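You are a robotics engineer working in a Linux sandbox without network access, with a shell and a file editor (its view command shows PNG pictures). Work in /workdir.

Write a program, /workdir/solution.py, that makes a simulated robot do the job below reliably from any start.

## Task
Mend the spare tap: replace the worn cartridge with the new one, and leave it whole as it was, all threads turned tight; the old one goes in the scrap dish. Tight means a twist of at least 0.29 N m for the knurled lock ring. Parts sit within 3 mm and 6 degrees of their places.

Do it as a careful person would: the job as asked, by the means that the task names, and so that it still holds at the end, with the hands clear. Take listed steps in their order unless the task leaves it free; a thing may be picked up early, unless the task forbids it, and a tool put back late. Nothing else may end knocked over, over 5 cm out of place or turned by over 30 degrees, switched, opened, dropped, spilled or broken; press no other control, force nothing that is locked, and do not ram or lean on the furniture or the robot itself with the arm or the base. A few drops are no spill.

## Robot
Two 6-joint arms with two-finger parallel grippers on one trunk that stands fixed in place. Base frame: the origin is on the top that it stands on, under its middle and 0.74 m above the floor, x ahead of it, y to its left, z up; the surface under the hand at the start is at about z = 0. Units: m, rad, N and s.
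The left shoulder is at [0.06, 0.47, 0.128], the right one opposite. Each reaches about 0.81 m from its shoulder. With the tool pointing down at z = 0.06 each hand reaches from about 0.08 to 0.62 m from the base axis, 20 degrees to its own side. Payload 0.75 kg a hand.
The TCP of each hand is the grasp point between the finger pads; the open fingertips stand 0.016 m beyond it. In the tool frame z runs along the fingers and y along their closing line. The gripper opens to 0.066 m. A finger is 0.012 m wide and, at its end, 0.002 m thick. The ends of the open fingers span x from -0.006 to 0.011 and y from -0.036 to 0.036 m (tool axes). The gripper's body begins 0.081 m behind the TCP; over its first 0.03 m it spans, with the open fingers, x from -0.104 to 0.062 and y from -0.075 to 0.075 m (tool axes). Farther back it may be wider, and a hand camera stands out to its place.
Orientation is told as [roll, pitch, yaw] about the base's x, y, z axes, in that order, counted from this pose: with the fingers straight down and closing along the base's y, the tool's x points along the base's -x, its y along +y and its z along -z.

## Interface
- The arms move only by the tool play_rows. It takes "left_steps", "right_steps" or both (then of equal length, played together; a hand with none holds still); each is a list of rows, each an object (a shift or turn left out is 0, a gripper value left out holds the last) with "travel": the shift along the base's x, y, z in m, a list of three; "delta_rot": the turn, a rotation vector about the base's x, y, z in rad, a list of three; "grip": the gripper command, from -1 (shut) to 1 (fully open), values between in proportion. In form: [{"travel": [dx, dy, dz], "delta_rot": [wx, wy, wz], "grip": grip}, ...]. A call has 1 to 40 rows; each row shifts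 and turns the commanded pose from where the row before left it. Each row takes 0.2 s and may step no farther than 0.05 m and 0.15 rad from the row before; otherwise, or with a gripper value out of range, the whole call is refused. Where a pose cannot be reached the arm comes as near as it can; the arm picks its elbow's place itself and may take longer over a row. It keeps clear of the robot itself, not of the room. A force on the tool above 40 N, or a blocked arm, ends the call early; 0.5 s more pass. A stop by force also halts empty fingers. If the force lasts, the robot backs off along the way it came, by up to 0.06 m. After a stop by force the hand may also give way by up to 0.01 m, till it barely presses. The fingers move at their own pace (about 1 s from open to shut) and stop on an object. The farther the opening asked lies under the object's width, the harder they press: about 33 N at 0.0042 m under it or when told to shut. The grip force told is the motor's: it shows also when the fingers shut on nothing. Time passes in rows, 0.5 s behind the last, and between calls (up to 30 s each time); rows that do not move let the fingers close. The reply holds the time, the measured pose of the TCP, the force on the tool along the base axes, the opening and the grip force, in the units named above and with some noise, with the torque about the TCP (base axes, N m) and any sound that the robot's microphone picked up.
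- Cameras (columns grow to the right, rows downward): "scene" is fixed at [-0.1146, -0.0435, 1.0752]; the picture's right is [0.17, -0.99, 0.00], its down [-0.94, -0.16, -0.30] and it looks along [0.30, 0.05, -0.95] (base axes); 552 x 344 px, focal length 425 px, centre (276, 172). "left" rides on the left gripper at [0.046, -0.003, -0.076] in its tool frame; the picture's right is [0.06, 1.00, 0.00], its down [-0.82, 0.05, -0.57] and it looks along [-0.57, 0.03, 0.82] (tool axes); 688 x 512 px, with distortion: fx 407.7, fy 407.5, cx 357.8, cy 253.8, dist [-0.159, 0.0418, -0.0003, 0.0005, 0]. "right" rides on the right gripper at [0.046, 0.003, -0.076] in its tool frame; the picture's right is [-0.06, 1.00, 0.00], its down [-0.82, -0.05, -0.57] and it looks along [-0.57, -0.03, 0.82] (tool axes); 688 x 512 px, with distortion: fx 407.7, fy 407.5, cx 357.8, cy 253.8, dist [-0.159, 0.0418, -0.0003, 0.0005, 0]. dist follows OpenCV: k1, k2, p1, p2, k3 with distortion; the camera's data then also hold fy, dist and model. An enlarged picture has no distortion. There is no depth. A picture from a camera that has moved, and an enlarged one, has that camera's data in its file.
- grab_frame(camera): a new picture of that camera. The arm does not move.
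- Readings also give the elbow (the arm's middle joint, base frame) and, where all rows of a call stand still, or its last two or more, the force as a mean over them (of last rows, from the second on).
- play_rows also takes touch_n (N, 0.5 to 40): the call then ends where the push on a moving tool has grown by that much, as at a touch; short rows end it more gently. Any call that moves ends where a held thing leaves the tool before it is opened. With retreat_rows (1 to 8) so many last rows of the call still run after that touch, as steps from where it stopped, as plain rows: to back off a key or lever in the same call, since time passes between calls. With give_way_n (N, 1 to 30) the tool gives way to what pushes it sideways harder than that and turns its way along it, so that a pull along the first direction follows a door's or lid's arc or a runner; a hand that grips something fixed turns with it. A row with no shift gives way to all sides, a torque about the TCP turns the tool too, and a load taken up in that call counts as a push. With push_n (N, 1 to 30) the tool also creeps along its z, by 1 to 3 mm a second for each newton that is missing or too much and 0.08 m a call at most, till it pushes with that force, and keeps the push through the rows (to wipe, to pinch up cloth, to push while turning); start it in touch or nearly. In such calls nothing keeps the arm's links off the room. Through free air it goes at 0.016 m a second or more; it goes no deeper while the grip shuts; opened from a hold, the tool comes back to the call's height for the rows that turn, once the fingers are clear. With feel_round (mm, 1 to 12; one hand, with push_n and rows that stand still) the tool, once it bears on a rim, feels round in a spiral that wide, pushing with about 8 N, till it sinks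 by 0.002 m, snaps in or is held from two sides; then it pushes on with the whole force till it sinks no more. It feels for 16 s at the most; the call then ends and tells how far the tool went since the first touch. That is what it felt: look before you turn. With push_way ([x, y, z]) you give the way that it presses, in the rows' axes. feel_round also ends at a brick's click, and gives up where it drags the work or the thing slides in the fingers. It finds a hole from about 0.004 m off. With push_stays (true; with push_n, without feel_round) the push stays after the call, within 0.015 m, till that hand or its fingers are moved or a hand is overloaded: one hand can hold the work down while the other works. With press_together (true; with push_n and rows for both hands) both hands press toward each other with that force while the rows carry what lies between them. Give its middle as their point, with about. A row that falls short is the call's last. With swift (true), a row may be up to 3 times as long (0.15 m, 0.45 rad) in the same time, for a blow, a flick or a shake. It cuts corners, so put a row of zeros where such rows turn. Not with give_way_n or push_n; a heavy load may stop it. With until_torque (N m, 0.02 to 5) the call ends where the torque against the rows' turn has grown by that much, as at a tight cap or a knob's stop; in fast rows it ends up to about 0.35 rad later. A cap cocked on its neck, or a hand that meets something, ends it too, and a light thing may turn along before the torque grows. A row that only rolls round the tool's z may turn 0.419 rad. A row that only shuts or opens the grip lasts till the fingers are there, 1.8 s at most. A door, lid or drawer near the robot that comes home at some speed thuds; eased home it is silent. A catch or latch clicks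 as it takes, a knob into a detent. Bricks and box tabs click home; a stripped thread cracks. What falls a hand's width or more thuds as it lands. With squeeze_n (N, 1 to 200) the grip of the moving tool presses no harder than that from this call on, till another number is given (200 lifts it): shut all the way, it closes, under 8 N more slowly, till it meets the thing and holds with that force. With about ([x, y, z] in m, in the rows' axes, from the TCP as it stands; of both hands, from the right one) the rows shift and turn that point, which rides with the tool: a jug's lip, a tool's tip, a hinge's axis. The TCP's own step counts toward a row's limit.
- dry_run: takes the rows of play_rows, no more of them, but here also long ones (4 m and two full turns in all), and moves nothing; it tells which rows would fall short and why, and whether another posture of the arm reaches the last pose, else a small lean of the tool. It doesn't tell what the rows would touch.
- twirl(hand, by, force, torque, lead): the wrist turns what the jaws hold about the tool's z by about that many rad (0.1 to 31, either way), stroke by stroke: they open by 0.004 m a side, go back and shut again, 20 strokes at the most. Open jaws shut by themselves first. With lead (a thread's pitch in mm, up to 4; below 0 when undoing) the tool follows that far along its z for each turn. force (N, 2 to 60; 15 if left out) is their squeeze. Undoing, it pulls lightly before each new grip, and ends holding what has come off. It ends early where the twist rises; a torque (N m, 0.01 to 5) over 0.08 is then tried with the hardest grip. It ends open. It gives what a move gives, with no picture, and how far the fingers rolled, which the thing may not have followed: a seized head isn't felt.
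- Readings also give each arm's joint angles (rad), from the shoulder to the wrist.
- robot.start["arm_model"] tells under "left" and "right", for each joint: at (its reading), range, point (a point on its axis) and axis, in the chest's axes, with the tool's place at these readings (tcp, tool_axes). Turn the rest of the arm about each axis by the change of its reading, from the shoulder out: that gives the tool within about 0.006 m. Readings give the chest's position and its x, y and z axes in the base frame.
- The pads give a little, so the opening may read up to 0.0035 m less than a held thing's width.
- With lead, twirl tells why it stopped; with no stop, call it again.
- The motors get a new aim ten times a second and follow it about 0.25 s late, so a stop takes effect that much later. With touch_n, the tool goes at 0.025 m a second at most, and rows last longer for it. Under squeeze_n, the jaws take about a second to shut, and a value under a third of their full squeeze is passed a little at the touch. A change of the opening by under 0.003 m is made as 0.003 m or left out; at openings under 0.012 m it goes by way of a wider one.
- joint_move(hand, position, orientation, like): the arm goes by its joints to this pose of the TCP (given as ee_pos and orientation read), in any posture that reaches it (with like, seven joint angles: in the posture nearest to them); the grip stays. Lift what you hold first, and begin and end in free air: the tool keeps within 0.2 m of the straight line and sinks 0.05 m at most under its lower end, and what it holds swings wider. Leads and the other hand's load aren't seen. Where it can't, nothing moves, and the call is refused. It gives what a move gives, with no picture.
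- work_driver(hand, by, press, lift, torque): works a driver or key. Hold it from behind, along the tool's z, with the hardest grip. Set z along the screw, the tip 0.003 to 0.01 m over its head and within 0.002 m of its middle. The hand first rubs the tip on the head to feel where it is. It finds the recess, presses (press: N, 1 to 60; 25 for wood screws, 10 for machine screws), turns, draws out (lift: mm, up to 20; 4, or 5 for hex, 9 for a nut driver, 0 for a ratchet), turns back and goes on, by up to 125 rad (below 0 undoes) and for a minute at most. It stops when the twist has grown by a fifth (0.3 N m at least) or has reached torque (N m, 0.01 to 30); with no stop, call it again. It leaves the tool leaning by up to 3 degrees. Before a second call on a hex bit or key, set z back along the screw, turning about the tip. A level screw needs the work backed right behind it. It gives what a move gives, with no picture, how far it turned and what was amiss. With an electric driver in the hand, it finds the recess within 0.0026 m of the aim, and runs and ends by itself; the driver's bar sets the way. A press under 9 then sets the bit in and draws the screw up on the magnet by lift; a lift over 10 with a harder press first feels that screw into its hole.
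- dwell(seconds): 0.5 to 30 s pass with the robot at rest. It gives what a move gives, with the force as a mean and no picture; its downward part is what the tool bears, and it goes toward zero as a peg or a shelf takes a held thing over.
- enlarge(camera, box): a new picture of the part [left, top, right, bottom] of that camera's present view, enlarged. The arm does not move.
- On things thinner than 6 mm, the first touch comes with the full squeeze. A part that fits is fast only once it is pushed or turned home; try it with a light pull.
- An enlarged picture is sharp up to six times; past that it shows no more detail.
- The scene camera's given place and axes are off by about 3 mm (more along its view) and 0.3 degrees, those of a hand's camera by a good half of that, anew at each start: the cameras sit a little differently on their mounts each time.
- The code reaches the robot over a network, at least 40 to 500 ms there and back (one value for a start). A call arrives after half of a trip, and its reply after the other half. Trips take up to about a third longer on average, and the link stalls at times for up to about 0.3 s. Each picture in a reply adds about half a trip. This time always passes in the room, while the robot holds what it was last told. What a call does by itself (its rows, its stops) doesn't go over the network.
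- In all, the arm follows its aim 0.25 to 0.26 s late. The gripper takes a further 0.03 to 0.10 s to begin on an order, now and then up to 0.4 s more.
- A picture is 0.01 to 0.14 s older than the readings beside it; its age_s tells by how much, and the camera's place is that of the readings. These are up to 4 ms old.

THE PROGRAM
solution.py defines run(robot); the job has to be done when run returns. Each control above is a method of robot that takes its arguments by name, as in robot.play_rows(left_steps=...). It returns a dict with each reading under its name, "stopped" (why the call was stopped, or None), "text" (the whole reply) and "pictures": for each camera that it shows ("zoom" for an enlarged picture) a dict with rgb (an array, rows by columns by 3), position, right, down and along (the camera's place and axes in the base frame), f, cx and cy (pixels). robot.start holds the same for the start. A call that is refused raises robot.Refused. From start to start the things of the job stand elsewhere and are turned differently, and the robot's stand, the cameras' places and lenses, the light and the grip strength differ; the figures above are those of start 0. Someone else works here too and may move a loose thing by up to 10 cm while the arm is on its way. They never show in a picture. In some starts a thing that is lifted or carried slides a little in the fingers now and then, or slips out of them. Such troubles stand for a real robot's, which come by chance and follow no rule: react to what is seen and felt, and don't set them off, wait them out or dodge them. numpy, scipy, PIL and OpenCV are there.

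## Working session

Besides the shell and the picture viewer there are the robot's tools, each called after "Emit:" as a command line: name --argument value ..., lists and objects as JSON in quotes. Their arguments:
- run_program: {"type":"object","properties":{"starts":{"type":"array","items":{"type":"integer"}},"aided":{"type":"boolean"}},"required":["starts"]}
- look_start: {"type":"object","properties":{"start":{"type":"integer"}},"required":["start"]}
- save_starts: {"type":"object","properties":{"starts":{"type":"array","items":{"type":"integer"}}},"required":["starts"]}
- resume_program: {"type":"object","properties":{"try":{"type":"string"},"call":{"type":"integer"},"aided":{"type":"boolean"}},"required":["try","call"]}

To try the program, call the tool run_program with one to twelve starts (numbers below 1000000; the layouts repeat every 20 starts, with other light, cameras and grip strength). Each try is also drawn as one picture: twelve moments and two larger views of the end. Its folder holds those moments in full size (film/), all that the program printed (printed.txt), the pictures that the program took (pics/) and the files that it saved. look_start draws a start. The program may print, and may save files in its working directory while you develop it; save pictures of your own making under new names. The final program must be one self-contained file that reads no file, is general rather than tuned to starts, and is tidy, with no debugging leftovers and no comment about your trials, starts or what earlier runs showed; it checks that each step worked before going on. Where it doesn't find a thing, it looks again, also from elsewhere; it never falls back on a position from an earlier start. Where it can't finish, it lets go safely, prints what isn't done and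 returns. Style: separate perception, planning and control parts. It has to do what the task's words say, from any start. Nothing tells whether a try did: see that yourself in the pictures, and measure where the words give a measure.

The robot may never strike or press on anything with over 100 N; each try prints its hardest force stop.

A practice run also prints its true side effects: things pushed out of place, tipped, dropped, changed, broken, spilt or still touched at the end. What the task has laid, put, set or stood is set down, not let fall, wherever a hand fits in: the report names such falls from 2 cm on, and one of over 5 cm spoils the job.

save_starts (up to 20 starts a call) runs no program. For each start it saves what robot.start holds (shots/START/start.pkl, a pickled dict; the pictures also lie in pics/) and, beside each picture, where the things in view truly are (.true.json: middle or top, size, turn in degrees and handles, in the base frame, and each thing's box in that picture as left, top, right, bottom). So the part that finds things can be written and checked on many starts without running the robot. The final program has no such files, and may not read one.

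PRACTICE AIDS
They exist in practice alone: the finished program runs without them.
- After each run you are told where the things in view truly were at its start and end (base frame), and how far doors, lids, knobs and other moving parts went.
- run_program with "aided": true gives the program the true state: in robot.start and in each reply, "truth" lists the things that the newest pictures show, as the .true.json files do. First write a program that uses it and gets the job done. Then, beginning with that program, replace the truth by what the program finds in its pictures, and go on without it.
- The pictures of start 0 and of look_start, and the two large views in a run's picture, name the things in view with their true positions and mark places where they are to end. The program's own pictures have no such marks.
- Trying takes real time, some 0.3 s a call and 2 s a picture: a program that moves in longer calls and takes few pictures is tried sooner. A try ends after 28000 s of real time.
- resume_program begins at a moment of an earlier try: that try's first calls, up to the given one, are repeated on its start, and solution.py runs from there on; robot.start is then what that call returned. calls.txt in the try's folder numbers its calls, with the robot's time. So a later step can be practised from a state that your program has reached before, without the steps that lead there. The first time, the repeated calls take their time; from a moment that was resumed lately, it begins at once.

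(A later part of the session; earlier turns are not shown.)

Emit:
run_program --starts '[641,651,806,900]' --aided true

```text
start 641: the program ran to its end; ended at 1008 s after 465 calls; force stops 0; side effects: none; picture: runs/057_start641/film.png
truly, at the start (base frame, m): new cartridge middle [0.268, -0.155, 0.047], turned -60.0 degrees; cover dome middle [0.223, 0.03, 0.129], turned -90.0 degrees; tap handle middle [0.19, 0.03, 0.168], turned -90.0 degrees; scrap dish inside top [0.255, -0.251, 0.013], turned 4.0 degrees; tap leaflet middle [0.439, -0.063, 0.133], turned -91.0 degrees; scrap dish middle [0.255, -0.251, 0.022], turned 4.0 degrees; tap stand middle [0.231, 0.003, 0.065], turned -90.0 degrees; tap parts board middle [0.208, 0.03, 0.01], turned -90.0 degrees; yellow t-shirt middle [0.369, -0.507, 0.037], its own corners (two of the hem, then the upper outer ends) [[0.373, -0.586, 0.006], [0.365, -0.514, 0.006], [0.467, -0.458, 0.006], [0.292, -0.562, 0.006]], the middle of its top edge [0.392, -0.423, 0.01], 21% lying open; washing basket middle [0.378, -0.51, 0.04], turned 0.0 degrees; trap leaflet middle [0.667, 0.462, 0.133], turned -90.0 degrees
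truly, at the end (base frame, m): cover dome middle [0.222, 0.029, 0.129], turned -90.0 degrees; tap handle middle [0.189, 0.029, 0.168], turned -90.0 degrees; worn cartridge middle [0.256, -0.251, 0.05], turned -90.0 degrees; scrap dish inside top [0.255, -0.251, 0.013], turned 4.0 degrees; scrap dish middle [0.255, -0.251, 0.022], turned 4.0 degrees; yellow t-shirt middle [0.369, -0.507, 0.037], its own corners (two of the hem, then the upper outer ends) [[0.373, -0.586, 0.006], [0.365, -0.514, 0.006], [0.467, -0.458, 0.006], [0.292, -0.562, 0.006]], the middle of its top edge [0.392, -0.423, 0.01], 21% lying open; washing basket middle [0.378, -0.51, 0.04], turned 0.0 degrees; tap leaflet middle [0.439, -0.063, 0.133], turned -91.0 degrees; tap stand middle [0.23, 0.002, 0.065], turned -90.0 degrees; tap parts board middle [0.208, 0.03, 0.01], turned -90.0 degrees; trap leaflet middle [0.667, 0.462, 0.133], turned -90.0 degrees

start 651: the program ran to its end; ended at 1298 s after 576 calls; force stops 0; side effects: none; picture: runs/057_start651/film.png
truly, at the start (base frame, m): new cartridge middle [0.218, -0.205, 0.047], turned -60.0 degrees; cover dome middle [0.173, -0.02, 0.129], turned -90.0 degrees; tap handle middle [0.14, -0.02, 0.168], turned -90.0 degrees; scrap dish inside top [0.118, -0.295, 0.013], turned -90.0 degrees; scrap dish middle [0.118, -0.295, 0.022], turned -90.0 degrees; tap leaflet middle [0.391, -0.049, 0.133], turned -85.0 degrees; yellow t-shirt middle [0.319, -0.557, 0.037], its own corners (two of the hem, then the upper outer ends) [[0.323, -0.636, 0.006], [0.315, -0.564, 0.006], [0.417, -0.508, 0.006], [0.242, -0.612, 0.006]], the middle of its top edge [0.342, -0.473, 0.01], 21% lying open; trap leaflet middle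 [0.617, 0.412, 0.133], turned -90.0 degrees; washing basket middle [0.328, -0.56, 0.04], turned 0.0 degrees; tap stand middle [0.181, -0.047, 0.065], turned -90.0 degrees
truly, at the end (base frame, m): cover dome middle [0.174, -0.02, 0.129], turned -90.0 degrees; tap handle middle [0.14, -0.02, 0.168], turned -90.0 degrees; worn cartridge middle [0.119, -0.293, 0.051], turned -90.0 degrees; scrap dish inside top [0.118, -0.295, 0.013], turned -90.0 degrees; scrap dish middle [0.118, -0.295, 0.022], turned -90.0 degrees; yellow t-shirt middle [0.319, -0.557, 0.037], its own corners (two of the hem, then the upper outer ends) [[0.323, -0.636, 0.006], [0.315, -0.564, 0.006], [0.417, -0.508, 0.006], [0.242, -0.612, 0.006]], the middle of its top edge [0.342, -0.473, 0.01], 21% lying open; washing basket middle [0.328, -0.56, 0.04], turned 0.0 degrees; tap stand middle [0.181, -0.047, 0.065], turned -90.0 degrees; tap leaflet middle [0.391, -0.049, 0.133], turned -85.0 degrees; tap parts board middle [0.159, -0.02, 0.01], turned -90.0 degrees; trap leaflet middle [0.617, 0.412, 0.133], turned -90.0 degrees

start 806: the program ran to its end; ended at 1002 s after 399 calls; force stops 0; side effects: none; picture: runs/057_start806/film.png
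truly, at the start (base frame, m): new cartridge middle [0.268, -0.155, 0.047], turned -60.0 degrees; cover dome middle [0.223, 0.03, 0.129], turned -90.0 degrees; tap handle middle [0.19, 0.03, 0.168], turned -90.0 degrees; scrap dish inside top [0.238, -0.248, 0.013], turned -8.0 degrees; scrap dish middle [0.238, -0.248, 0.022], turned -8.0 degrees; tap stand middle [0.231, 0.003, 0.065], turned -90.0 degrees; tap leaflet middle [0.437, 0.048, 0.133], turned -94.0 degrees; tap parts board middle [0.208, 0.03, 0.01], turned -90.0 degrees; yellow t-shirt middle [0.369, -0.507, 0.037], its own corners (two of the hem, then the upper outer ends) [[0.373, -0.586, 0.006], [0.365, -0.514, 0.006], [0.467, -0.458, 0.006], [0.292, -0.562, 0.006]], the middle of its top edge [0.392, -0.423, 0.01], 21% lying open; washing basket middle [0.378, -0.51, 0.04], turned 0.0 degrees; trap leaflet middle [0.667, 0.462, 0.133], turned -90.0 degrees
truly, at the end (base frame, m): new cartridge middle [0.274, 0.267, 0.046], turned -96.0 degrees; thrust ring middle [0.223, 0.03, 0.109], turned -17.0 degrees; heat limit ring middle [0.268, 0.243, 0.023], turned -92.0 degrees; knurled lock ring middle [0.178, 0.334, 0.02], turned 146.0 degrees; cover dome middle [0.189, 0.265, 0.029], turned -89.0 degrees; tap handle middle [0.176, 0.195, 0.025], turned -91.0 degrees; worn cartridge middle [0.238, -0.248, 0.05], turned -90.0 degrees; scrap dish inside top [0.238, -0.248, 0.013], turned -8.0 degrees; tap stand middle [0.231, 0.003, 0.065], turned -90.0 degrees; scrap dish middle [0.238, -0.248, 0.022], turned -8.0 degrees; tap parts board middle [0.208, 0.03, 0.01], turned -90.0 degrees; tap leaflet middle [0.437, 0.048, 0.133], turned -94.0 degrees; yellow t-shirt middle [0.369, -0.507,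 0.037], its own corners (two of the hem, then the upper outer ends) [[0.373, -0.586, 0.006], [0.365, -0.514, 0.006], [0.467, -0.458, 0.006], [0.292, -0.562, 0.006]], the middle of its top edge [0.392, -0.423, 0.01], 21% lying open; washing basket middle [0.378, -0.51, 0.04], turned 0.0 degrees

start 900: the program ran to its end; ended at 1416 s after 629 calls; force stops 0; side effects: none; picture: runs/057_start900/film.png
truly, at the start (base frame, m): new cartridge middle [0.268, -0.155, 0.047], turned -60.0 degrees; cover dome middle [0.223, 0.03, 0.129], turned -90.0 degrees; tap handle middle [0.19, 0.03, 0.168], turned -90.0 degrees; scrap dish inside top [0.168, -0.245, 0.013], turned -90.0 degrees; tap stand middle [0.231, 0.003, 0.065], turned -90.0 degrees; tap leaflet middle [0.444, 0.046, 0.133], turned -87.0 degrees; tap parts board middle [0.208, 0.03, 0.01], turned -90.0 degrees; scrap dish middle [0.168, -0.245, 0.022], turned -90.0 degrees; yellow t-shirt middle [0.369, -0.507, 0.037], its own corners (two of the hem, then the upper outer ends) [[0.373, -0.586, 0.006], [0.365, -0.514, 0.006], [0.467, -0.458, 0.006], [0.292, -0.562, 0.006]], the middle of its top edge [0.392, -0.423, 0.01], 21% lying open; washing basket middle [0.378, -0.51, 0.04], turned 0.0 degrees; filter leaflet middle [0.667, 0.03, 0.133], turned -90.0 degrees
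truly, at the end (base frame, m): cover dome middle [0.223, 0.03, 0.129], turned -90.0 degrees; tap handle middle [0.19, 0.03, 0.168], turned -90.0 degrees; worn cartridge middle [0.169, -0.245, 0.051], turned -90.0 degrees; scrap dish inside top [0.168, -0.245, 0.013], turned -90.0 degrees; scrap dish middle [0.168, -0.245, 0.022], turned -90.0 degrees; yellow t-shirt middle [0.369, -0.507, 0.037], its own corners (two of the hem, then the upper outer ends) [[0.373, -0.586, 0.006], [0.365, -0.514, 0.006], [0.467, -0.458, 0.006], [0.292, -0.562, 0.006]], the middle of its top edge [0.392, -0.423, 0.01], 21% lying open; washing basket middle [0.378, -0.51, 0.04], turned 0.0 degrees; tap stand middle [0.23, 0.002, 0.065], turned -90.0 degrees; tap parts board middle [0.208, 0.03, 0.01], turned -90.0 degrees; tap leaflet middle [0.444, 0.046, 0.133], turned -87.0 degrees; trap leaflet middle [0.667, 0.462, 0.133], turned -90.0 degrees
```

```bash
cd /workdir && for s in 641 651 806 900; do echo "#### $s"; sed -n '/== OFFSET/,$p' runs/057_start$s/notes.txt | grep -E "OFFSET|TRUTH|Trying|pressed|lower|near thrust|Error|Failure|== 1|CHECK|tight|fallen" | cut -c1-170 | head -75; done
```

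```text
#### 641
== OFFSET (0, 0) 139
    near thrust ring 0.87 99 [ 45.  285.6  17.9] err [ 0.   0.6 -0.6] (yaw -0)
    lower True calls 151-154 miss [-0.1 -0.5  1.6 -0.2  0.  -0. ] F [ 2. -4.  2.]
  TRUTH before 157 fresh [  0.  -2. 128.] tilt 0 | cart [  0.  -1. 128.] 0
    near thrust ring 0.82 83 [ -0.3  -1.9 126.1] err [-0.3  0.1  0.6] (yaw -0)
    near thrust ring 0.82 82 [ -0.4  -1.8 126.1] err [-0.4  0.2  0.6] (yaw -0)
  TRUTH accepted 158 fresh [  0.  -2. 128.] tilt 0 | cart [  0.  -1. 128.] 0
    near thrust ring 0.78 83 [ -0.4  -1.7 126.2] err [-0.4  0.3  0.7] (yaw -0)
    lower True calls 168-171 miss [ 0.4 -0.2  1.3 -0.3 -0.3 -0.1] F [-1. -1.  2.]
    near thrust ring 0.88 101 [ 45.1 285.1  18. ] err [ 0.1  1.1 -0.5] (yaw -1)
== OFFSET (0, -1.2) 173
    near thrust ring 0.88 101 [ 45.1 285.2  17.9] err [ 0.1  1.2 -0.6] (yaw -1)
    lower True calls 181-185 miss [-0.   0.5  1.4 -0.  -0.1 -0.2] F [-4. 11. -4.]
  TRUTH before 188 fresh [  0.  -2. 128.] tilt 0 | cart [  0.  -1. 128.] 0
    near thrust ring 0.83 83 [ -0.1  -1.3 126.1] err [-0.1  0.7  0.6] (yaw -0)
    near thrust ring 0.83 83 [ -0.1  -1.3 126.1] err [-0.1  0.7  0.6] (yaw -0)
  TRUTH accepted 189 fresh [  0.  -2. 128.] tilt 0 | cart [  0.  -1. 128.] 0
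    near thrust ring 0.84 82 [ -0.1  -1.3 126.3] err [-0.1  0.7  0.8] (yaw -0)
    lower True calls 199-202 miss [ 0.6 -0.2  1.3  0.1  0.  -0.2] F [ 2. -3.  5.]
    near thrust ring 0.87 100 [ 45.8 285.   18. ] err [-0.2  1.  -0.5] (yaw -1)
== OFFSET (0, -2) 204
    near thrust ring 0.87 101 [ 45.8 285.   17.9] err [-0.2  1.  -0.6] (yaw -1)
    lower True calls 213-216 miss [ 0.   0.6  1.3 -0.1 -0.1 -0. ] F [ 1. -1.  2.]
  TRUTH before 219 fresh [  0.  -2. 128.] tilt 0 | cart [  0.  -1. 128.] 0
    near thrust ring 0.82 83 [ -0.1  -1.4 126.1] err [-0.1  0.6  0.6] (yaw -0)
    near thrust ring 0.83 83 [ -0.2  -1.3 126.1] err [-0.2  0.7  0.6] (yaw -0)
  TRUTH accepted 220 fresh [  0.  -2. 128.] tilt 0 | cart [  0.  -1. 128.] 0
    near thrust ring 0.83 83 [ -0.2  -1.4 126.2] err [-0.2  0.6  0.7] (yaw -0)
    lower True calls 230-233 miss [-0.1 -0.8  0.8 -0.1  0.  -0.2] F [ 2. -1.  6.]
    near thrust ring 0.87 100 [ 44.8 284.3  18. ] err [-0.2  1.3 -0.5] (yaw -1)
== OFFSET (0, 2.5) 235
    near thrust ring 0.85 100 [ 44.8 284.3  17.9] err [-0.2  1.3 -0.6] (yaw -1)
    lower True calls 243-246 miss [ 0.1 -1.4  2.7 -0.4 -0.1  0. ] F [-1. -1. -0.]
  TRUTH before 249 fresh [  0.   0. 128.] tilt 0 | cart [  0.   0. 128.] 0
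    near thrust ring 0.87 83 [ -0.4   1.  126.2] err [-0.4  1.   0.7] (yaw -0)
    near thrust ring 0.84 84 [ -0.4   0.9 126.2] err [-0.4  0.9  0.7] (yaw -0)
  TRUTH accepted 250 fresh [  0.   0. 128.] tilt 0 | cart [  0.   0. 128.] 0
    near thrust ring 0.85 83 [ -0.5   0.9 126.4] err [-0.5  0.9  0.9] (yaw -0)
    lower True calls 259-262 miss [ 1.  -0.6  1.3 -0.  -0.  -0. ] F [-2. -0.  6.]
    near thrust ring 0.90 100 [ 46.2 284.5  18. ] err [ 0.2  1.5 -0.5] (yaw -0)
== OFFSET (0, -2.8) 264
    near thrust ring 0.92 99 [ 46.2 284.6  17.9] err [ 0.2  1.6 -0.6] (yaw -0)
    lower True calls 273-276 miss [ 0.5  1.   1.4  0.1 -0.1 -0. ] F [-2.  6. -2.]
  TRUTH before 279 fresh [  1.  -2. 128.] tilt 0 | cart [  1.  -1. 128.] 0
    near thrust ring 0.84 82 [  0.5  -1.  126.2] err [-0.5  1.   0.7] (yaw -0)
    near thrust ring 0.83 82 [  0.5  -1.2 126.1] err [-0.5  0.8  0.6] (yaw -0)
  TRUTH accepted 280 fresh [  1.  -2. 128.] tilt 0 | cart [  1.  -1. 128.] 0
    near thrust ring 0.83 82 [  0.4  -1.2 126.3] err [-0.6  0.8  0.8] (yaw -0)
    lower True calls 289-292 miss [ 0.2  0.2  1.3 -0.1 -0.   0.1] F [ 2. -1.  6.]
    near thrust ring 0.89 101 [ 45.4 285.1  18. ] err [-0.6  1.1 -0.5] (yaw -0)
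== OFFSET (0, 3.2) 294
    near thrust ring 0.88 100 [ 45.5 285.2  17.9] err [-0.5  1.2 -0.6] (yaw -0)
    lower True calls 304-307 miss [-0.3 -2.6  2.  -0.6 -0.2 -0.2] F [ 1. -2. -0.]
  TRUTH before 310 fresh [  0.   0. 128.] tilt 0 | cart [  0.   0. 128.] 0
    near thrust ring 0.81 83 [ -0.6   0.5 126.1] err [-0.6  0.5  0.6] (yaw -0)
    near thrust ring 0.80 84 [ -0.7   0.5 126.1] err [-0.7  0.5  0.6] (yaw -0)
  TRUTH accepted 311 fresh [  0.   0. 128.] tilt 0 | cart [  0.   0. 128.] 0
    near thrust ring 0.80 83 [ -0.7   0.6 126.3] err [-0.7  0.6  0.8] (yaw -0)
    lower True calls 320-323 miss [ 0.2 -0.3  1.4 -0.1  0.1 -0.3] F [ 0. -1.  3.]
    near thrust ring 0.90 100 [ 45.5 284.5  17.9] err [-0.5  1.5 -0.6] (yaw 1)
== OFFSET (-1.5, -1.5) 325
    near thrust ring 0.90 101 [ 45.5 284.6  17.9] err [-0.5  1.6 -0.6] (yaw 1)
    lower True calls 333-337 miss [ 0.9  0.1  2.1 -0.2 -0.3  0.3] F [-1.  5. -2.]
  TRUTH before 340 fresh [ -1.  -1. 128.] tilt 0 | cart [  0.  -1. 128.] 0
    near thrust ring 0.80 83 [ -1.1   0.1 126.1] err [-0.1  1.1  0.6] (yaw -0)
    near thrust ring 0.82 83 [ -1.2  -0.  126.1] err [-0.2  1.   0.6] (yaw -0)
  TRUTH accepted 341 fresh [ -1.  -1. 128.] tilt 0 | cart [  0.  -1. 128.] 0
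== 10 put back the lock ring (call 341, t 730)
    lower True calls 351-353 miss [-0.3 -0.7  1.2  0.  -0.1 -0. ] F [-2.  7. -6.]
 [398: -20 T-0.5 w48.6] [399: 0 T-0.08 w48.6] [400: -0 T0.22 w48.6] [401: -0 T0.63 w48.6]The lock ring is tight: the wrist read 0.63 N m.
== 11 put back the heat limit ring (call 405, t 876)
    lower True calls 414-416 miss [ 0.2 -0.9  2.3 -0.4 -0.1 -0.1] F [ 1. -3.  3.]
== 12 put back the cover dome (call 419, t 908)
    lower True calls 428-431 miss [ 0.3 -0.2  2.3 -0.4 -0.1 -0.1] F [ 1. -6.  5.]
== 13 put back the handle (call 441, t 956)
#### 651
== OFFSET (0, 0) 144
    near thrust ring 0.81 100 [ 46.1 285.8  17.9] err [ 0.1 -0.2 -0.6] (yaw -0)
    lower True calls 155-158 miss [-0.4 -0.1  1.9 -0.2  0.1 -0. ] F [-0.  1. -1.]
  TRUTH before 161 fresh [  0.  -2. 128.] tilt 0 | cart [  0.  -1. 128.] 0
    near thrust ring 0.80 82 [  0.2  -1.6 126.1] err [0.2 0.4 0.6] (yaw -1)
    near thrust ring 0.79 82 [  0.1  -1.4 126.1] err [0.1 0.6 0.6] (yaw -1)
  TRUTH accepted 162 fresh [  0.  -2. 128.] tilt 0 | cart [  0.  -1. 128.] 0
    near thrust ring 0.82 82 [  0.   -1.2 126.3] err [0.  0.8 0.8] (yaw -1)
    lower True calls 173-176 miss [ 0.2 -0.6  1.5 -0.3  0.  -0. ] F [ 1. -2.  6.]
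    near thrust ring 0.79 100 [ 45.9 285.   17.9] err [-0.1  1.  -0.6] (yaw -0)
== OFFSET (0, -1.2) 178
    near thrust ring 0.80 100 [ 45.9 285.   17.9] err [-0.1  1.  -0.6] (yaw -0)
    lower True calls 188-191 miss [-0.2  0.1  0.9 -0.1  0.1 -0.2] F [  3. -13.   9.]
  TRUTH before 194 fresh [  1.  -2. 128.] tilt 0 | cart [  0.  -1. 128.] 0
    near thrust ring 0.80 83 [  0.2  -0.6 126. ] err [-0.8  1.4  0.5] (yaw -1)
    near thrust ring 0.79 82 [  0.1  -0.6 126. ] err [-0.9  1.4  0.5] (yaw -1)
  TRUTH accepted 195 fresh [  1.  -2. 128.] tilt 0 | cart [  0.  -1. 128.] 0
    near thrust ring 0.81 82 [  0.1  -0.6 126.1] err [-0.9  1.4  0.6] (yaw -1)
    lower True calls 205-208 miss [ 0.4  0.4  0.8  0.1  0.2 -0.1] F [ 1. -1.  2.]
    near thrust ring 0.80 99 [ 46.1 285.6  18. ] err [ 0.1  1.6 -0.5] (yaw -0)
== OFFSET (0, -2) 210
    near thrust ring 0.85 99 [ 46.  285.6  17.9] err [ 0.   1.6 -0.6] (yaw -0)
    lower True calls 220-223 miss [-0.5  0.6  1.2  0.   0.1  0. ] F [-2.  2. -1.]
  TRUTH before 226 fresh [  1.  -2. 128.] tilt 0 | cart [  0.  -1. 128.] 0
    near thrust ring 0.78 82 [  0.2  -0.8 126.1] err [-0.8  1.2  0.6] (yaw -0)
    near thrust ring 0.80 82 [  0.3  -0.9 126.1] err [-0.7  1.1  0.6] (yaw -0)
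  TRUTH accepted 227 fresh [  1.  -2. 128.] tilt 0 | cart [  0.  -1. 128.] 0
    near thrust ring 0.80 82 [  0.2  -0.9 126.1] err [-0.8  1.1  0.6] (yaw -0)
    lower True calls 236-239 miss [0.3 0.8 1.5 0.  0.  0.3] F [-2.  3.  1.]
    near thrust ring 0.83 100 [ 46.3 286.   17.9] err [ 0.3  2.  -0.6] (yaw 1)
== OFFSET (0, 2.5) 241
    near thrust ring 0.83 101 [ 46.3 286.1  17.9] err [ 0.3  2.1 -0.6] (yaw 1)
    lower True calls 251-254 miss [-0.7 -0.4  2.1 -0.3 -0.1 -0.2] F [  3. -12.   6.]
  TRUTH before 257 fresh [  1.   0. 128.] tilt 0 | cart [  0.  -1. 128.] 0
    near thrust ring 0.86 83 [  0.2   0.6 126. ] err [-0.8  0.6  0.5] (yaw -0)
    near thrust ring 0.86 83 [  0.1   0.6 126. ] err [-0.9  0.6  0.5] (yaw -0)
  TRUTH accepted 258 fresh [  1.   0. 128.] tilt 0 | cart [  0.  -1. 128.] 0
    near thrust ring 0.86 82 [  0.2   0.6 126.1] err [-0.8  0.6  0.6] (yaw -0)
    lower True calls 268-271 miss [-0.3  0.6  1.1 -0.   0.   0.3] F [-0.  1. -2.]
    near thrust ring 0.79 101 [ 45.9 286.3  18. ] err [-0.1  2.3 -0.5] (yaw -0)
== OFFSET (0, -2.8) 273
    near thrust ring 0.77 101 [ 45.9 286.3  18. ] err [-0.1  2.3 -0.5] (yaw -0)
    lower True calls 285-293 miss [-0.7 -1.4  2.8 -0.7 -0.1 -0.2] F [  1. -11.   6.]
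  TRUTH before 296 fresh [  0.  -3. 143.] tilt 31 | cart [  1.  -1. 128.] 0
    near thrust ring 0.40 83 [ -1.2   0.4 126.1] err [ -1.2   3.4 -14.4] (yaw 5) truetilt 31
The thrust ring is not seen to lie flat, so it is pressed down.
    lower False calls 298-307 miss [-0.6 -1.1  4.8 -0.7 -0.1  0.1] F [-1. -2.  1.]
Trying again: the thrust ring does not lie flat.
    fallen thrust ring 0.51 80 [ -0.1   5.8 124.2] err [ -0.1   7.8 -16.3] (yaw 16) truetilt 36 1s
    fallen thrust ring 0.91 184 [ -0.4   2.5 144.9] err [-0.4  4.5  4.4] (yaw 16) truetilt 36 2s
    near thrust ring 0.51 94 [  0.1   0.4 144.7] err [0.1 2.4 4.2] (yaw 16) truetilt 36
    lower True calls 325-327 miss [ 0.  -0.5  2.7 -0.5 -0.1  0.6] F [-0.  3.  0.]
CHECK CARTRIDGE thrust ring 328
    near thrust ring 0.69 100 [ 56.  149.8   8.9] err [-0.   0.8 -0.6] (yaw 50)
CHECKED 333
    near thrust ring 0.67 101 [ 56.  149.7   8.9] err [-0.   0.7 -0.6] (yaw 50)
    lower True calls 349-352 miss [-0.9  0.7  1.7 -0.   0.2 -0. ] F [-1.  1. -0.]
  TRUTH before 355 fresh [  1.   0. 128.] tilt 0 | cart [  0.   0. 128.] 0
    near thrust ring 0.52 95 [  0.3   0.3 126.1] err [-0.7  0.3  0.6] (yaw -117)
The thrust ring is not seen to lie flat, so it is pressed down.
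    lower True calls 357-360 miss [ 0.4  0.1  1.  -0.1  0.  -0.1] F [ 0.  4. -2.]
    near thrust ring 0.86 83 [  0.2   0.3 126. ] err [-0.8  0.3  0.5] (yaw -117)
  TRUTH accepted 363 fresh [  1.   0. 128.] tilt 0 | cart [  0.   0. 128.] 0
    near thrust ring 0.84 83 [  0.1   0.5 126.1] err [-0.9  0.5  0.6] (yaw -117)
    lower True calls 373-377 miss [ 0.7 -0.2  0.8 -0.1  0.  -0.4] F [-0.  1. -2.]
    near thrust ring 0.80 99 [ 46.2 285.7  18. ] err [-0.8  1.7 -0.5] (yaw -120)
== OFFSET (0, 3.2) 379
    near thrust ring 0.82 100 [ 46.2 285.7  17.9] err [-0.8  1.7 -0.6] (yaw -120)
    lower True calls 388-391 miss [-0.6 -1.2  1.4 -0.4 -0.2 -0.1] F [ 0. -2. -0.]
  TRUTH before 394 fresh [  1.   1. 128.] tilt 0 | cart [  0.   0. 128.] 0
    near thrust ring 0.82 83 [  0.    1.2 126. ] err [-1.   0.2  0.5] (yaw -120)
    near thrust ring 0.81 83 [ -0.    1.4 126.1] err [-1.   0.4  0.6] (yaw -120)
  TRUTH accepted 396 fresh [  1.   1. 128.] tilt 0 | cart [  0.   0. 128.] 0
    near thrust ring 0.79 83 [ -0.1   1.4 126.2] err [-1.1  0.4  0.7] (yaw -120)
    lower True calls 405-408 miss [ 0.  -0.4  1.7 -0.2 -0.1 -0. ] F [-3.  1.  0.]
#### 806
== OFFSET (0, 0) 138
    near thrust ring 0.83 100 [ 45.7 285.6  17.9] err [-0.3 -0.4 -0.6] (yaw -0)
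    lower True calls 147-152 miss [ 0.3  0.9  2.1 -0.  -0.1 -0.1] F [-2.  5. -1.]
  TRUTH before 155 fresh [  1.  -1. 128.] tilt 0 | cart [  0.  -1. 128.] 0
    near thrust ring 0.82 83 [  0.1  -1.3 126. ] err [-0.9 -0.3  0.5] (yaw -1)
    near thrust ring 0.80 83 [  0.1  -1.2 126. ] err [-0.9 -0.2  0.5] (yaw -1)
  TRUTH accepted 156 fresh [  1.  -1. 128.] tilt 0 | cart [  0.  -1. 128.] 0
    near thrust ring 0.83 83 [  0.1  -1.1 126.1] err [-0.9 -0.1  0.6] (yaw -1)
    lower True calls 169-172 miss [-0.5  0.   1.3 -0.   0.  -0.1] F [ 2. -1.  6.]
    near thrust ring 0.76 101 [ 44.9 285.8  18. ] err [-0.1  0.8 -0.5] (yaw -0)
== OFFSET (0, -1.2) 174
    near thrust ring 0.80 101 [ 45.  285.9  18. ] err [-0.   0.9 -0.5] (yaw -0)
    lower True calls 185-188 miss [-0.   0.1  2.5 -0.3 -0.1 -0.3] F [-2.  5. -3.]
  TRUTH before 191 fresh [  0.  -1. 128.] tilt 0 | cart [  0.  -1. 128.] 0
    near thrust ring 0.87 83 [  0.1  -1.  126. ] err [0.1 0.  0.5] (yaw -1)
    near thrust ring 0.88 83 [  0.   -0.9 126. ] err [0.  0.1 0.5] (yaw -1)
  TRUTH accepted 192 fresh [  0.  -1. 128.] tilt 0 | cart [  0.  -1. 128.] 0
    near thrust ring 0.90 83 [  0.   -0.9 126. ] err [0.  0.1 0.5] (yaw -1)
    lower True calls 201-204 miss [-0.2 -0.   1.1  0.  -0.1  0.1] F [ 3. -1.  2.]
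    near thrust ring 0.83 99 [ 45.4 285.3  17.9] err [ 0.4  1.3 -0.6] (yaw -0)
== OFFSET (0, -2) 206
    near thrust ring 0.82 101 [ 45.4 285.5  17.9] err [ 0.4  1.5 -0.6] (yaw -0)
    lower False calls 217-227 miss [-0.1 -0.7  4.1 -0.5 -0.1  0.1] F [-1.  1.  1.]
  TRUTH before 230 fresh [  0.  -2. 143.] tilt 31 | cart [  0.   0. 128.] 0
    near thrust ring 0.46 83 [ -0.5   2.  126. ] err [ -0.5   4.  -14.5] (yaw 5) truetilt 31
The thrust ring is not seen to lie flat, so it is pressed down.
Trying again: the left hand was stopped on its way.
    near thrust ring 0.47 81 [ -0.9   1.  125.9] err [ -0.9   3.  -15.6] (yaw 1) truetilt 34
  TRUTH accepted 242 fresh [  0.  -2. 144.] tilt 34 | cart [  0.   0. 128.] 0
    near thrust ring 0.47 83 [ -0.5   1.1 125.9] err [ -0.5   3.1 -15.6] (yaw 1) truetilt 34
    lower True calls 254-258 miss [ 0.2  0.2 -0.3 -0.  -0.   0.1] F [ 5. -4. 13.]
    near thrust ring 0.25 100 [ 45.7 282.8  17.9] err [  0.7   1.8 -51.6] (yaw -1) truetilt 33
Trying again: the thrust ring is not where it should be.
    fallen thrust ring 0.84 100 [ 46.4 280.3  65.1] err [ 1.4 -0.7 -4.4] (yaw -1) truetilt 33 2s
    fallen thrust ring 0.84 198 [ 45.7 282.8  70.3] err [0.7 1.8 0.8] (yaw -1) truetilt 33 3s
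    near thrust ring 0.70 100 [ 45.1 282.7  70.1] err [0.1 1.7 0.6] (yaw -1) truetilt 33
    lower True calls 273-275 miss [ 0.8  0.2  1.7  0.  -0.1  0.1] F [ 2. -0.  2.]
    near thrust ring 0.74 101 [ 56.2 150.8   8.5] err [ 0.2 -1.2 -1. ] (yaw 19)
== OFFSET (0, 2.5) 278
    near thrust ring 0.74 100 [ 56.2 150.9   8.5] err [ 0.2 -1.1 -1. ] (yaw 19)
    lower True calls 287-290 miss [ 0.6 -0.9 -1.  -0.1  0.  -0.1] F [ 4. -9.  2.]
  TRUTH before 293 fresh [  0.   0. 112.] tilt 71 | cart [ 51. 237.  46.] 49
    near thrust ring 0.56 80 [ -1.6   1.9 125.9] err [-1.6  1.9 16.4] (yaw 49) truetilt 71
The thrust ring is not seen to lie flat, so it is pressed down.
    lower True calls 297-300 miss [-0.1 -0.1 -0.8 -0.   0.   0.1] F [  4. -12.   4.]
    near thrust ring 0.56 81 [ -1.5   2.3 126.1] err [-1.5  2.3 16.6] (yaw 49) truetilt 71
  TRUTH accepted 303 fresh [  0.   0. 112.] tilt 71 | cart [ 51. 237.  46.] 49
    near thrust ring 0.56 81 [ -1.5   2.3 126.1] err [-1.5  2.3 16.6] (yaw 49) truetilt 71
Trying again: the thrust ring is not in the fingers.
    near thrust ring 0.55 80 [ -1.5   2.6 126.2] err [-1.5  2.6 16.7] (yaw 45) truetilt 66
Trying again: the thrust ring is not in the fingers.
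    near thrust ring 0.56 80 [ -0.1   3.1 126.1] err [-0.1  3.1 16.6] (yaw 43) truetilt 64
Trying again: the thrust ring is not in the fingers.
    near thrust ring 0.55 80 [ -0.1   3.  126.1] err [-0.1  3.  16.6] (yaw 42) truetilt 64
Trying again: the thrust ring is not in the fingers.
    near thrust ring 0.52 80 [ -0.8   3.1 126.1] err [-0.8  3.1 16.6] (yaw 41) truetilt 62
Trying again: the thrust ring is not in the fingers.
    near thrust ring 0.54 79 [ -0.9   3.1 126.1] err [-0.9  3.1 16.6] (yaw 42) truetilt 63
Trying again: the thrust ring is not in the fingers.
    near thrust ring 0.50 82 [  0.8   2.2 126.1] err [ 0.8  2.2 16.6] (yaw 50) truetilt 74
Trying again: the thrust ring is not in the fingers.
    near thrust ring 0.49 81 [  0.9   2.3 126.1] err [ 0.9  1.3 17.6] (yaw 64) truetilt 81
Trying again: the thrust ring is not in the fingers.
    near thrust ring 0.49 81 [ -1.8   2.6 126.2] err [-1.8  1.6 17.7] (yaw 63) truetilt 80
Trying again: the thrust ring is not in the fingers.
    near thrust ring 0.53 82 [ -2.4   0.2 126.2] err [-2.4  0.2 19.7] (yaw 58) truetilt 88
Trying again: the thrust ring is not in the fingers.
    near thrust ring 0.48 80 [ -2.9   1.7 126.1] err [-2.9  2.7 19.6] (yaw 63) truetilt 91
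Trying again: the thrust ring is not in the fingers.
    near thrust ring 0.55 82 [ -2.8   1.4 126.1] err [-2.8  1.4 19.6] (yaw 48) truetilt 82
Trying again: the thrust ring is not in the fingers.
    near thrust ring 0.50 81 [  2.   -1.7 125.9] err [ 2.  -0.7 19.4] (yaw 71) truetilt 90
Trying again: the thrust ring is not in the fingers.
    near thrust ring 0.46 81 [  8.9   2.4 125.9] err [ 8.9  3.4 19.4] (yaw 95) truetilt 95
    near thrust ring 0.48 80 [  7.5   4.1 125.9] err [ 7.5  5.1 19.4] (yaw 95) truetilt 95
#### 900
== OFFSET (0, 0) 159
    near thrust ring 0.82 100 [ 45.8 285.3  17.9] err [-0.2  0.3 -0.6] (yaw -0)
    lower True calls 168-171 miss [ 0.2 -0.4  1.5 -0.3 -0.  -0.2] F [ 1. -4.  3.]
  TRUTH before 174 fresh [  0.   0. 128.] tilt 0 | cart [  0.   0. 128.] 0
    near thrust ring 0.81 83 [ -0.5  -0.7 126.1] err [-0.5 -0.7  0.6] (yaw -0)
    near thrust ring 0.86 83 [ -0.5  -0.5 126.1] err [-0.5 -0.5  0.6] (yaw -0)
  TRUTH accepted 175 fresh [  0.   0. 128.] tilt 0 | cart [  0.   0. 128.] 0
    near thrust ring 0.84 83 [ -0.6  -0.3 126.2] err [-0.6 -0.3  0.7] (yaw -0)
    lower True calls 184-187 miss [ 1.  -0.4  1.2  0.  -0.1 -0. ] F [-0.  2.  2.]
    near thrust ring 0.84 100 [ 46.1 285.   17.9] err [ 0.1  1.  -0.6] (yaw -0)
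== OFFSET (0, -1.2) 189
    near thrust ring 0.87 99 [ 46.1 285.1  17.7] err [ 0.1  1.1 -0.8] (yaw -0)
    lower True calls 198-201 miss [-0.1 -0.5  1.3 -0.2 -0.  -0. ] F [ 2. -4.  2.]
  TRUTH before 204 fresh [  0.  -1. 128.] tilt 0 | cart [  0.  -1. 128.] 0
    near thrust ring 0.83 81 [ -0.5  -0.3 126.1] err [-0.5  0.7  0.6] (yaw -0)
    near thrust ring 0.82 82 [ -0.6  -0.1 126.1] err [-0.6  0.9  0.6] (yaw -0)
  TRUTH accepted 205 fresh [  0.  -1. 128.] tilt 0 | cart [  0.  -1. 128.] 0
    near thrust ring 0.80 83 [ -0.7   0.2 126.2] err [-0.7  1.2  0.7] (yaw -0)
    lower True calls 213-216 miss [ 0.8 -0.3  0.9  0.1  0.   0.1] F [1. 0. 6.]
    near thrust ring 0.81 100 [ 46.  285.1  17.9] err [-0.   2.1 -0.6] (yaw -0)
== OFFSET (0, -2) 218
    near thrust ring 0.81 100 [ 46.  285.1  17.9] err [ 0.   2.1 -0.6] (yaw -0)
    lower True calls 231-234 miss [ 0.3  0.4  2.  -0.1 -0.1  0.2] F [ 0. -0.  2.]
  TRUTH before 237 fresh [  0.  -1. 128.] tilt 0 | cart [  0.  -1. 128.] 0
    near thrust ring 0.86 83 [ -0.2  -0.2 126.1] err [-0.2  0.8  0.6] (yaw -0)
    near thrust ring 0.81 83 [ -0.3   0.1 126.1] err [-0.3  1.1  0.6] (yaw -0)
  TRUTH accepted 239 fresh [  0.  -1. 128.] tilt 0 | cart [  0.  -1. 128.] 0
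    near thrust ring 0.81 83 [ -0.4   0.1 126.1] err [-0.4  1.1  0.6] (yaw -0)
    lower True calls 247-250 miss [-0.1  0.2  1.2  0.1  0.1 -0.3] F [-4.  2.  4.]
    near thrust ring 0.87 100 [ 45.2 285.2  18. ] err [ 0.2  2.2 -0.5] (yaw -0)
== OFFSET (0, 2.5) 252
    near thrust ring 0.85 101 [ 45.2 285.3  17.9] err [ 0.2  2.3 -0.6] (yaw -0)
    lower True calls 259-262 miss [-0.4 -0.7  1.6 -0.3 -0.   0. ] F [-2.  6. -5.]
  TRUTH before 265 fresh [  0.   1. 128.] tilt 0 | cart [  0.   0. 128.] 0
    near thrust ring 0.83 83 [ -0.9   1.9 126.1] err [-0.9  0.9  0.6] (yaw 1)
    near thrust ring 0.84 83 [ -0.9   1.9 126.1] err [-0.9  0.9  0.6] (yaw 1)
  TRUTH accepted 266 fresh [  0.   1. 128.] tilt 0 | cart [  0.   0. 128.] 0
    near thrust ring 0.82 83 [ -0.9   2.  126.2] err [-0.9  1.   0.7] (yaw 1)
    lower True calls 274-277 miss [ 0.4 -0.2  2.   0.2 -0.   0.2] F [1. 3. 4.]
    near thrust ring 0.80 100 [ 45.5 285.2  17.9] err [-0.5  2.2 -0.6] (yaw 1)
== OFFSET (0, -2.8) 279
    near thrust ring 0.78 99 [ 45.5 285.2  17.9] err [-0.5  2.2 -0.6] (yaw 1)
    lower True calls 290-298 miss [ 0.3 -0.7  3.  -0.3 -0.1 -0. ] F [-1.  2.  2.]
  TRUTH before 301 fresh [  0.  -3. 143.] tilt 32 | cart [  0.  -1. 128.] 0
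    near thrust ring 0.43 82 [ -2.2   2.8 125.9] err [ -2.2   5.8 -14.6] (yaw -4) truetilt 32
The thrust ring is not seen to lie flat, so it is pressed down.
    lower False calls 304-314 miss [-0.4 -1.4  6.2 -1.1 -0.2 -0. ] F [ 2. -3.  3.]
Trying again: the thrust ring does not lie flat.
    fallen thrust ring 0.61 81 [  0.4   7.7 125.6] err [  0.4   9.7 -15.9] (yaw -2) truetilt 34 1s
    fallen thrust ring 0.83 186 [ -1.    2.9 145.5] err [-1.   4.9  4. ] (yaw -2) truetilt 34 2s
    near thrust ring 0.53 95 [ -1.3   1.4 145.1] err [-1.3  3.4  3.6] (yaw -2) truetilt 34
    lower True calls 331-333 miss [ 0.1 -1.1  2.1 -0.4 -0.1  0.2] F [-2.  1.  0.]
CHECK CARTRIDGE thrust ring 334
    near thrust ring 0.73 99 [ 54.9 147.6   9. ] err [-0.1  0.6 -0.5] (yaw -2)
CHECKED 339
    near thrust ring 0.69 100 [ 55.  147.8   8.9] err [-0.   0.8 -0.6] (yaw -2)
    lower True calls 348-351 miss [ 0.6 -0.5  1.4 -0.2 -0.1 -0.1] F [-1.  2. -1.]
  TRUTH before 354 fresh [  0.   0. 128.] tilt 0 | cart [  0.   0. 128.] 0
    near thrust ring 0.84 83 [ -0.1   0.8 126. ] err [-0.1  0.8  0.5] (yaw -1)
    near thrust ring 0.83 82 [ -0.1   0.9 126. ] err [-0.1  0.9  0.5] (yaw -1)
  TRUTH accepted 355 fresh [  0.   0. 128.] tilt 0 | cart [  0.   0. 128.] 0
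    near thrust ring 0.85 83 [ -0.2   1.  126. ] err [-0.2  1.   0.5] (yaw -1)
    lower True calls 363-366 miss [-0.   0.3  1.  -0.1 -0.1 -0.1] F [-1. -1.  4.]
    near thrust ring 0.83 100 [ 45.  284.9  18. ] err [ 0.   1.9 -0.5] (yaw -1)
== OFFSET (0, 3.2) 368
    near thrust ring 0.83 100 [ 45. 285.  18.] err [ 0.   2.  -0.5] (yaw -1)
    lower False calls 380-388 miss [-0.8 -0.1  3.6 -0.6 -0.  -0.1] F [ 3. -8.  5.]
  TRUTH before 391 fresh [ -1.   1. 143.] tilt 29 | cart [  0.   0. 128.] 0
    near thrust ring 0.48 79 [ -1.8   7.1 126. ] err [ -0.8   6.1 -14.5] (yaw 2) truetilt 29
The thrust ring is not seen to lie flat, so it is pressed down.
    lower False calls 392-401 miss [-0.  -1.   8.7 -1.2 -0.6 -0. ] F [-1.  4.  4.]
Trying again: the thrust ring does not lie flat.
    fallen thrust ring 0.96 92 [ -0.7  -0.3 140.9] err [-0.7 -2.3  0.4] (yaw -12) truetilt 33 1s
    fallen thrust ring 0.87 185 [ -0.7   1.1 142.3] err [-0.7 -0.9  1.8] (yaw -12) truetilt 33 2s
    near thrust ring 0.79 94 [ -1.    1.6 142. ] err [-1.  -0.4  1.5] (yaw -12) truetilt 33
```

```bash
cd /workdir && grep -n -B6 -A3 "stopped on its way" runs/057_start806/notes.txt | cut -c1-220 | head -30; echo; cat dev/w8.py; echo; for s in 641 651 806 900; do sed -n '/== 6/,/== 7/p' runs/057_start$s/notes.txt | grep "near thrust"; done; sed -n '/OFFSET (0, 3.2)/,$p' runs/057_start900/notes.txt | grep -E "OFFSET|TRUTH|Trying|pick|placing|CHECK|near thrust|near new|tight" | cut -c1-150 | head -40
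```

```text
208-    lower False calls 217-227 miss [-0.1 -0.7  4.1 -0.5 -0.1  0.1] F [-1.  1.  1.]
209-  look 230 l at [ -2  -2 193] 105 0.91 inn [-0.3 -0.2 -0.1] st [-0.1  0.1  0.1]
210-  TRUTH before 230 fresh [  0.  -2. 143.] tilt 31 | cart [  0.   0. 128.] 0
211-    near thrust ring 0.46 83 [ -0.5   2.  126. ] err [ -0.5   4.  -14.5] (yaw 5) truetilt 31
212-The thrust ring is not seen to lie flat, so it is pressed down.
213-  ! 238 stopped in row 7 (left hand): the held thing left the tool; the commanded pose is now the measured one
214:Trying again: the left hand was stopped on its way.
215-  look 242 l at [  1   1 189] 104 0.89 inn [-0.  -0.2  0. ] st [-0.2  0.2  0.1]
216-    near thrust ring 0.47 81 [ -0.9   1.  125.9] err [ -0.9   3.  -15.6] (yaw 1) truetilt 34
217-    standing thrust ring 0.28 76 [-233.   -22.5    0.1] err [-233.   -20.5 -141.4] (yaw 1) truetilt 34

exec(open('/workdir/dev/w1.py').read().split("if __name__")[0])
W2=Shape(lathe((18.5, 0), (18.5, 5)), mm((18.7, 5), (11.8, 5), (18.7, 0)), low_rims=mm((11.8, 0)),paint=("grey", ring_of(15, 4)), rests=((FOOT, 45),))
def threaded2(picture, shape, foot, reach, step):
    level = foot + shape.middle + lattice(6 * MM, 3 * MM)
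    middles = np.vstack([level + mm(0, 0, rise) for rise in range(0, 46, 4)])
    leans = [turn(lean) for lean in lattice(reach * DEG, step * DEG) if np.linalg.norm(lean) < (reach+4) * DEG]
    guesses = [(lean @ spin, middles - lean @ shape.middle) for lean in leans for spin in spins(shape.period, 12 * DEG)]
    return likely_poses(picture, shape, guesses, 3 * MM)
L=[]
for c in [c for p in ('052','054') for c in load_cases(p) if c['part']=='thrust ring' and c['kind']=='find_near' and c['found'] is not None and c['found'][1][2]>.1 and .3<c['share']<.5]:
    o=unflat(c['args'][-1]); L.append((c['run'],case_pic(c),o,c['truth']['tilt']))
things=[(TAP_SHAPE,ORIGIN),(NEW_SHAPE,upright(NEW.seat*UP)),(WASHER_SHAPE,upright(WASHER.seat*UP))]
p,stand,fit=fitted('/workdir/runs/055_start806/pics/200_left.png',things); L.append(('806',p,[(TAP_SHAPE,stand),(NEW_SHAPE,stand@upright(NEW.seat*UP))],'?'))
ims=[]
for name,p,o,tilt in L:
    print(name,tilt,'near %.2f'%find_near(p,W2,o[0][1]@upright(WASHER.seat*UP),o).share)
    for reach,step in((24,12),(36,12),(30,10),(30,15)):
        t=best_fit([p],W2,threaded2(p,W2,o[0][1].apply(WASHER.seat*UP),reach,step),LOOSE,o); print('   ',reach,step,'%.2f'%t.share,t.pose.p*1e3,'%.0f'%np.degrees(t.pose.tilt),t.pose.R[:2,2])
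        if (reach,step)==(30,10): ims.append(overlay(p,W2,t.pose,o,85,2))
sheet(ims,3)

    near thrust ring 0.80 83 [ -0.3  -1.7 126.2] err [-0.3 -0.7  0.7] (yaw -0)
    near thrust ring 0.88 99 [ 45.  285.3  17.9] err [ 0.   0.3 -0.6] (yaw -0)
    near thrust ring 0.77 83 [ -0.1  -1.1 126.1] err [-0.1 -1.1  0.6] (yaw -0)
    near thrust ring 0.79 99 [ 46.2 285.3  17.9] err [ 0.2 -0.7 -0.6] (yaw -0)
    near thrust ring 0.80 82 [ -0.3  -1.7 126. ] err [-0.3 -1.7  0.5] (yaw -0)
    near thrust ring 0.83 99 [ 45.7 285.4  17.9] err [-0.3 -0.6 -0.6] (yaw -0)
    near thrust ring 0.86 82 [ -0.3  -0.9 126. ] err [-0.3 -0.9  0.5] (yaw -0)
    near thrust ring 0.77 100 [ 45.8 285.   17.9] err [-0.2 -0.  -0.6] (yaw -0)
== OFFSET (0, 3.2) 368
    near thrust ring 0.83 100 [ 45. 285.  18.] err [ 0.   2.  -0.5] (yaw -1)
  pick 369 l thrust ring w36 cost 0 [ 45 285  33] yaw -90 pitch -0 roll -0
  placing 373 [  0   5 142] yaw -90 pitch 0 roll 0 tilt 0 0.1s
  placing 375 [ -1   5 141] yaw -90 pitch 1 roll 0 tilt 0 0.0s
  TRUTH before 391 fresh [ -1.   1. 143.] tilt 29 | cart [  0.   0. 128.] 0
    near thrust ring 0.48 79 [ -1.8   7.1 126. ] err [ -0.8   6.1 -14.5] (yaw 2) truetilt 29
Trying again: the thrust ring does not lie flat.
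    near thrust ring 0.79 94 [ -1.    1.6 142. ] err [-1.  -0.4  1.5] (yaw -12) truetilt 33
  pick 408 l thrust ring w36 cost 6 [ -2   5 157] yaw -91 pitch 1 roll -3
  ODDplacing 412 [ 52 152  28] yaw 150 pitch -20 roll -0 tilt 10 0.2s
  ODDplacing 414 [ 53 151  26] yaw 150 pitch -20 roll -0 tilt 14 0.2s
CHECK CARTRIDGE thrust ring 420
    near thrust ring 0.75 101 [ 54.3 149.8   8.7] err [-0.7  0.8 -0.8] (yaw -122)
    near new cartridge 0.83 86 [-0.5  0.1 91.7] err [-0.5  0.1  1.2] 0.1
CHECKED 425
    near thrust ring 0.73 100 [ 54.4 149.7   8.6] err [-0.6  0.7 -0.9] (yaw -122)
  pick 428 l thrust ring w36 cost 0 [ 54 150  24] yaw -90 pitch -0 roll -0
  placing 434 [ -1   1 143] yaw -90 pitch 0 roll -0 tilt 0 0.1s
  placing 436 [ -1   0 143] yaw -90 pitch 1 roll 0 tilt 0 0.1s
  TRUTH before 445 fresh [  0.   0. 128.] tilt 0 | cart [  0.   0. 128.] 0
    near thrust ring 0.85 82 [ -0.9   1.  126.1] err [-0.9  1.   0.6] (yaw -121)
    near thrust ring 0.81 82 [ -0.9   1.  126.1] err [-0.9  1.   0.6] (yaw -121)
  TRUTH accepted 446 fresh [  0.   0. 128.] tilt 0 | cart [  0.   0. 128.] 0
    near thrust ring 0.83 82 [ -0.9   1.1 126.2] err [-0.9  1.1  0.7] (yaw -121)
  pick 447 l thrust ring w36 cost 0 [ -1   1 142] yaw -90 pitch -0 roll -0
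  placing 453 [ 45 284  34] yaw -90 pitch -0 roll -0 tilt 0 0.1s
  placing 455 [ 45 284  34] yaw -90 pitch 0 roll 0 tilt 0 0.0s
    near thrust ring 0.80 100 [ 45.2 285.5  18. ] err [ 0.2  1.5 -0.5] (yaw -121)
== OFFSET (-1.5, -1.5) 463
    near thrust ring 0.81 100 [ 45.2 285.6  17.9] err [ 0.2  1.6 -0.6] (yaw -121)
  pick 464 l thrust ring w36 cost 0 [ 45 286  33] yaw -90 pitch -0 roll -0
  placing 468 [ -2  -1 141] yaw -90 pitch -0 roll 0 tilt 0 0.1s
  placing 470 [ -2   0 141] yaw -90 pitch 1 roll 0 tilt 0 0.0s
  TRUTH before 482 fresh [ -1.  -1. 128.] tilt 0 | cart [  0.   0. 128.] 0
    near thrust ring 0.82 81 [ -1.3  -0.  126.1] err [-0.3  1.   0.6] (yaw -120)
    near thrust ring 0.80 83 [ -1.3   0.  126.1] err [-0.3  1.   0.6] (yaw -120)
  TRUTH accepted 483 fresh [ -1.  -1. 128.] tilt 0 | cart [  0.   0. 128.] 0
  pick 485 l lock ring w50 cost 0 [-45 304  29] yaw -90 pitch -0 roll -0
  placing 490 [ -1   1 139] yaw -90 pitch 0 roll -0 tilt 0 0.1s
```

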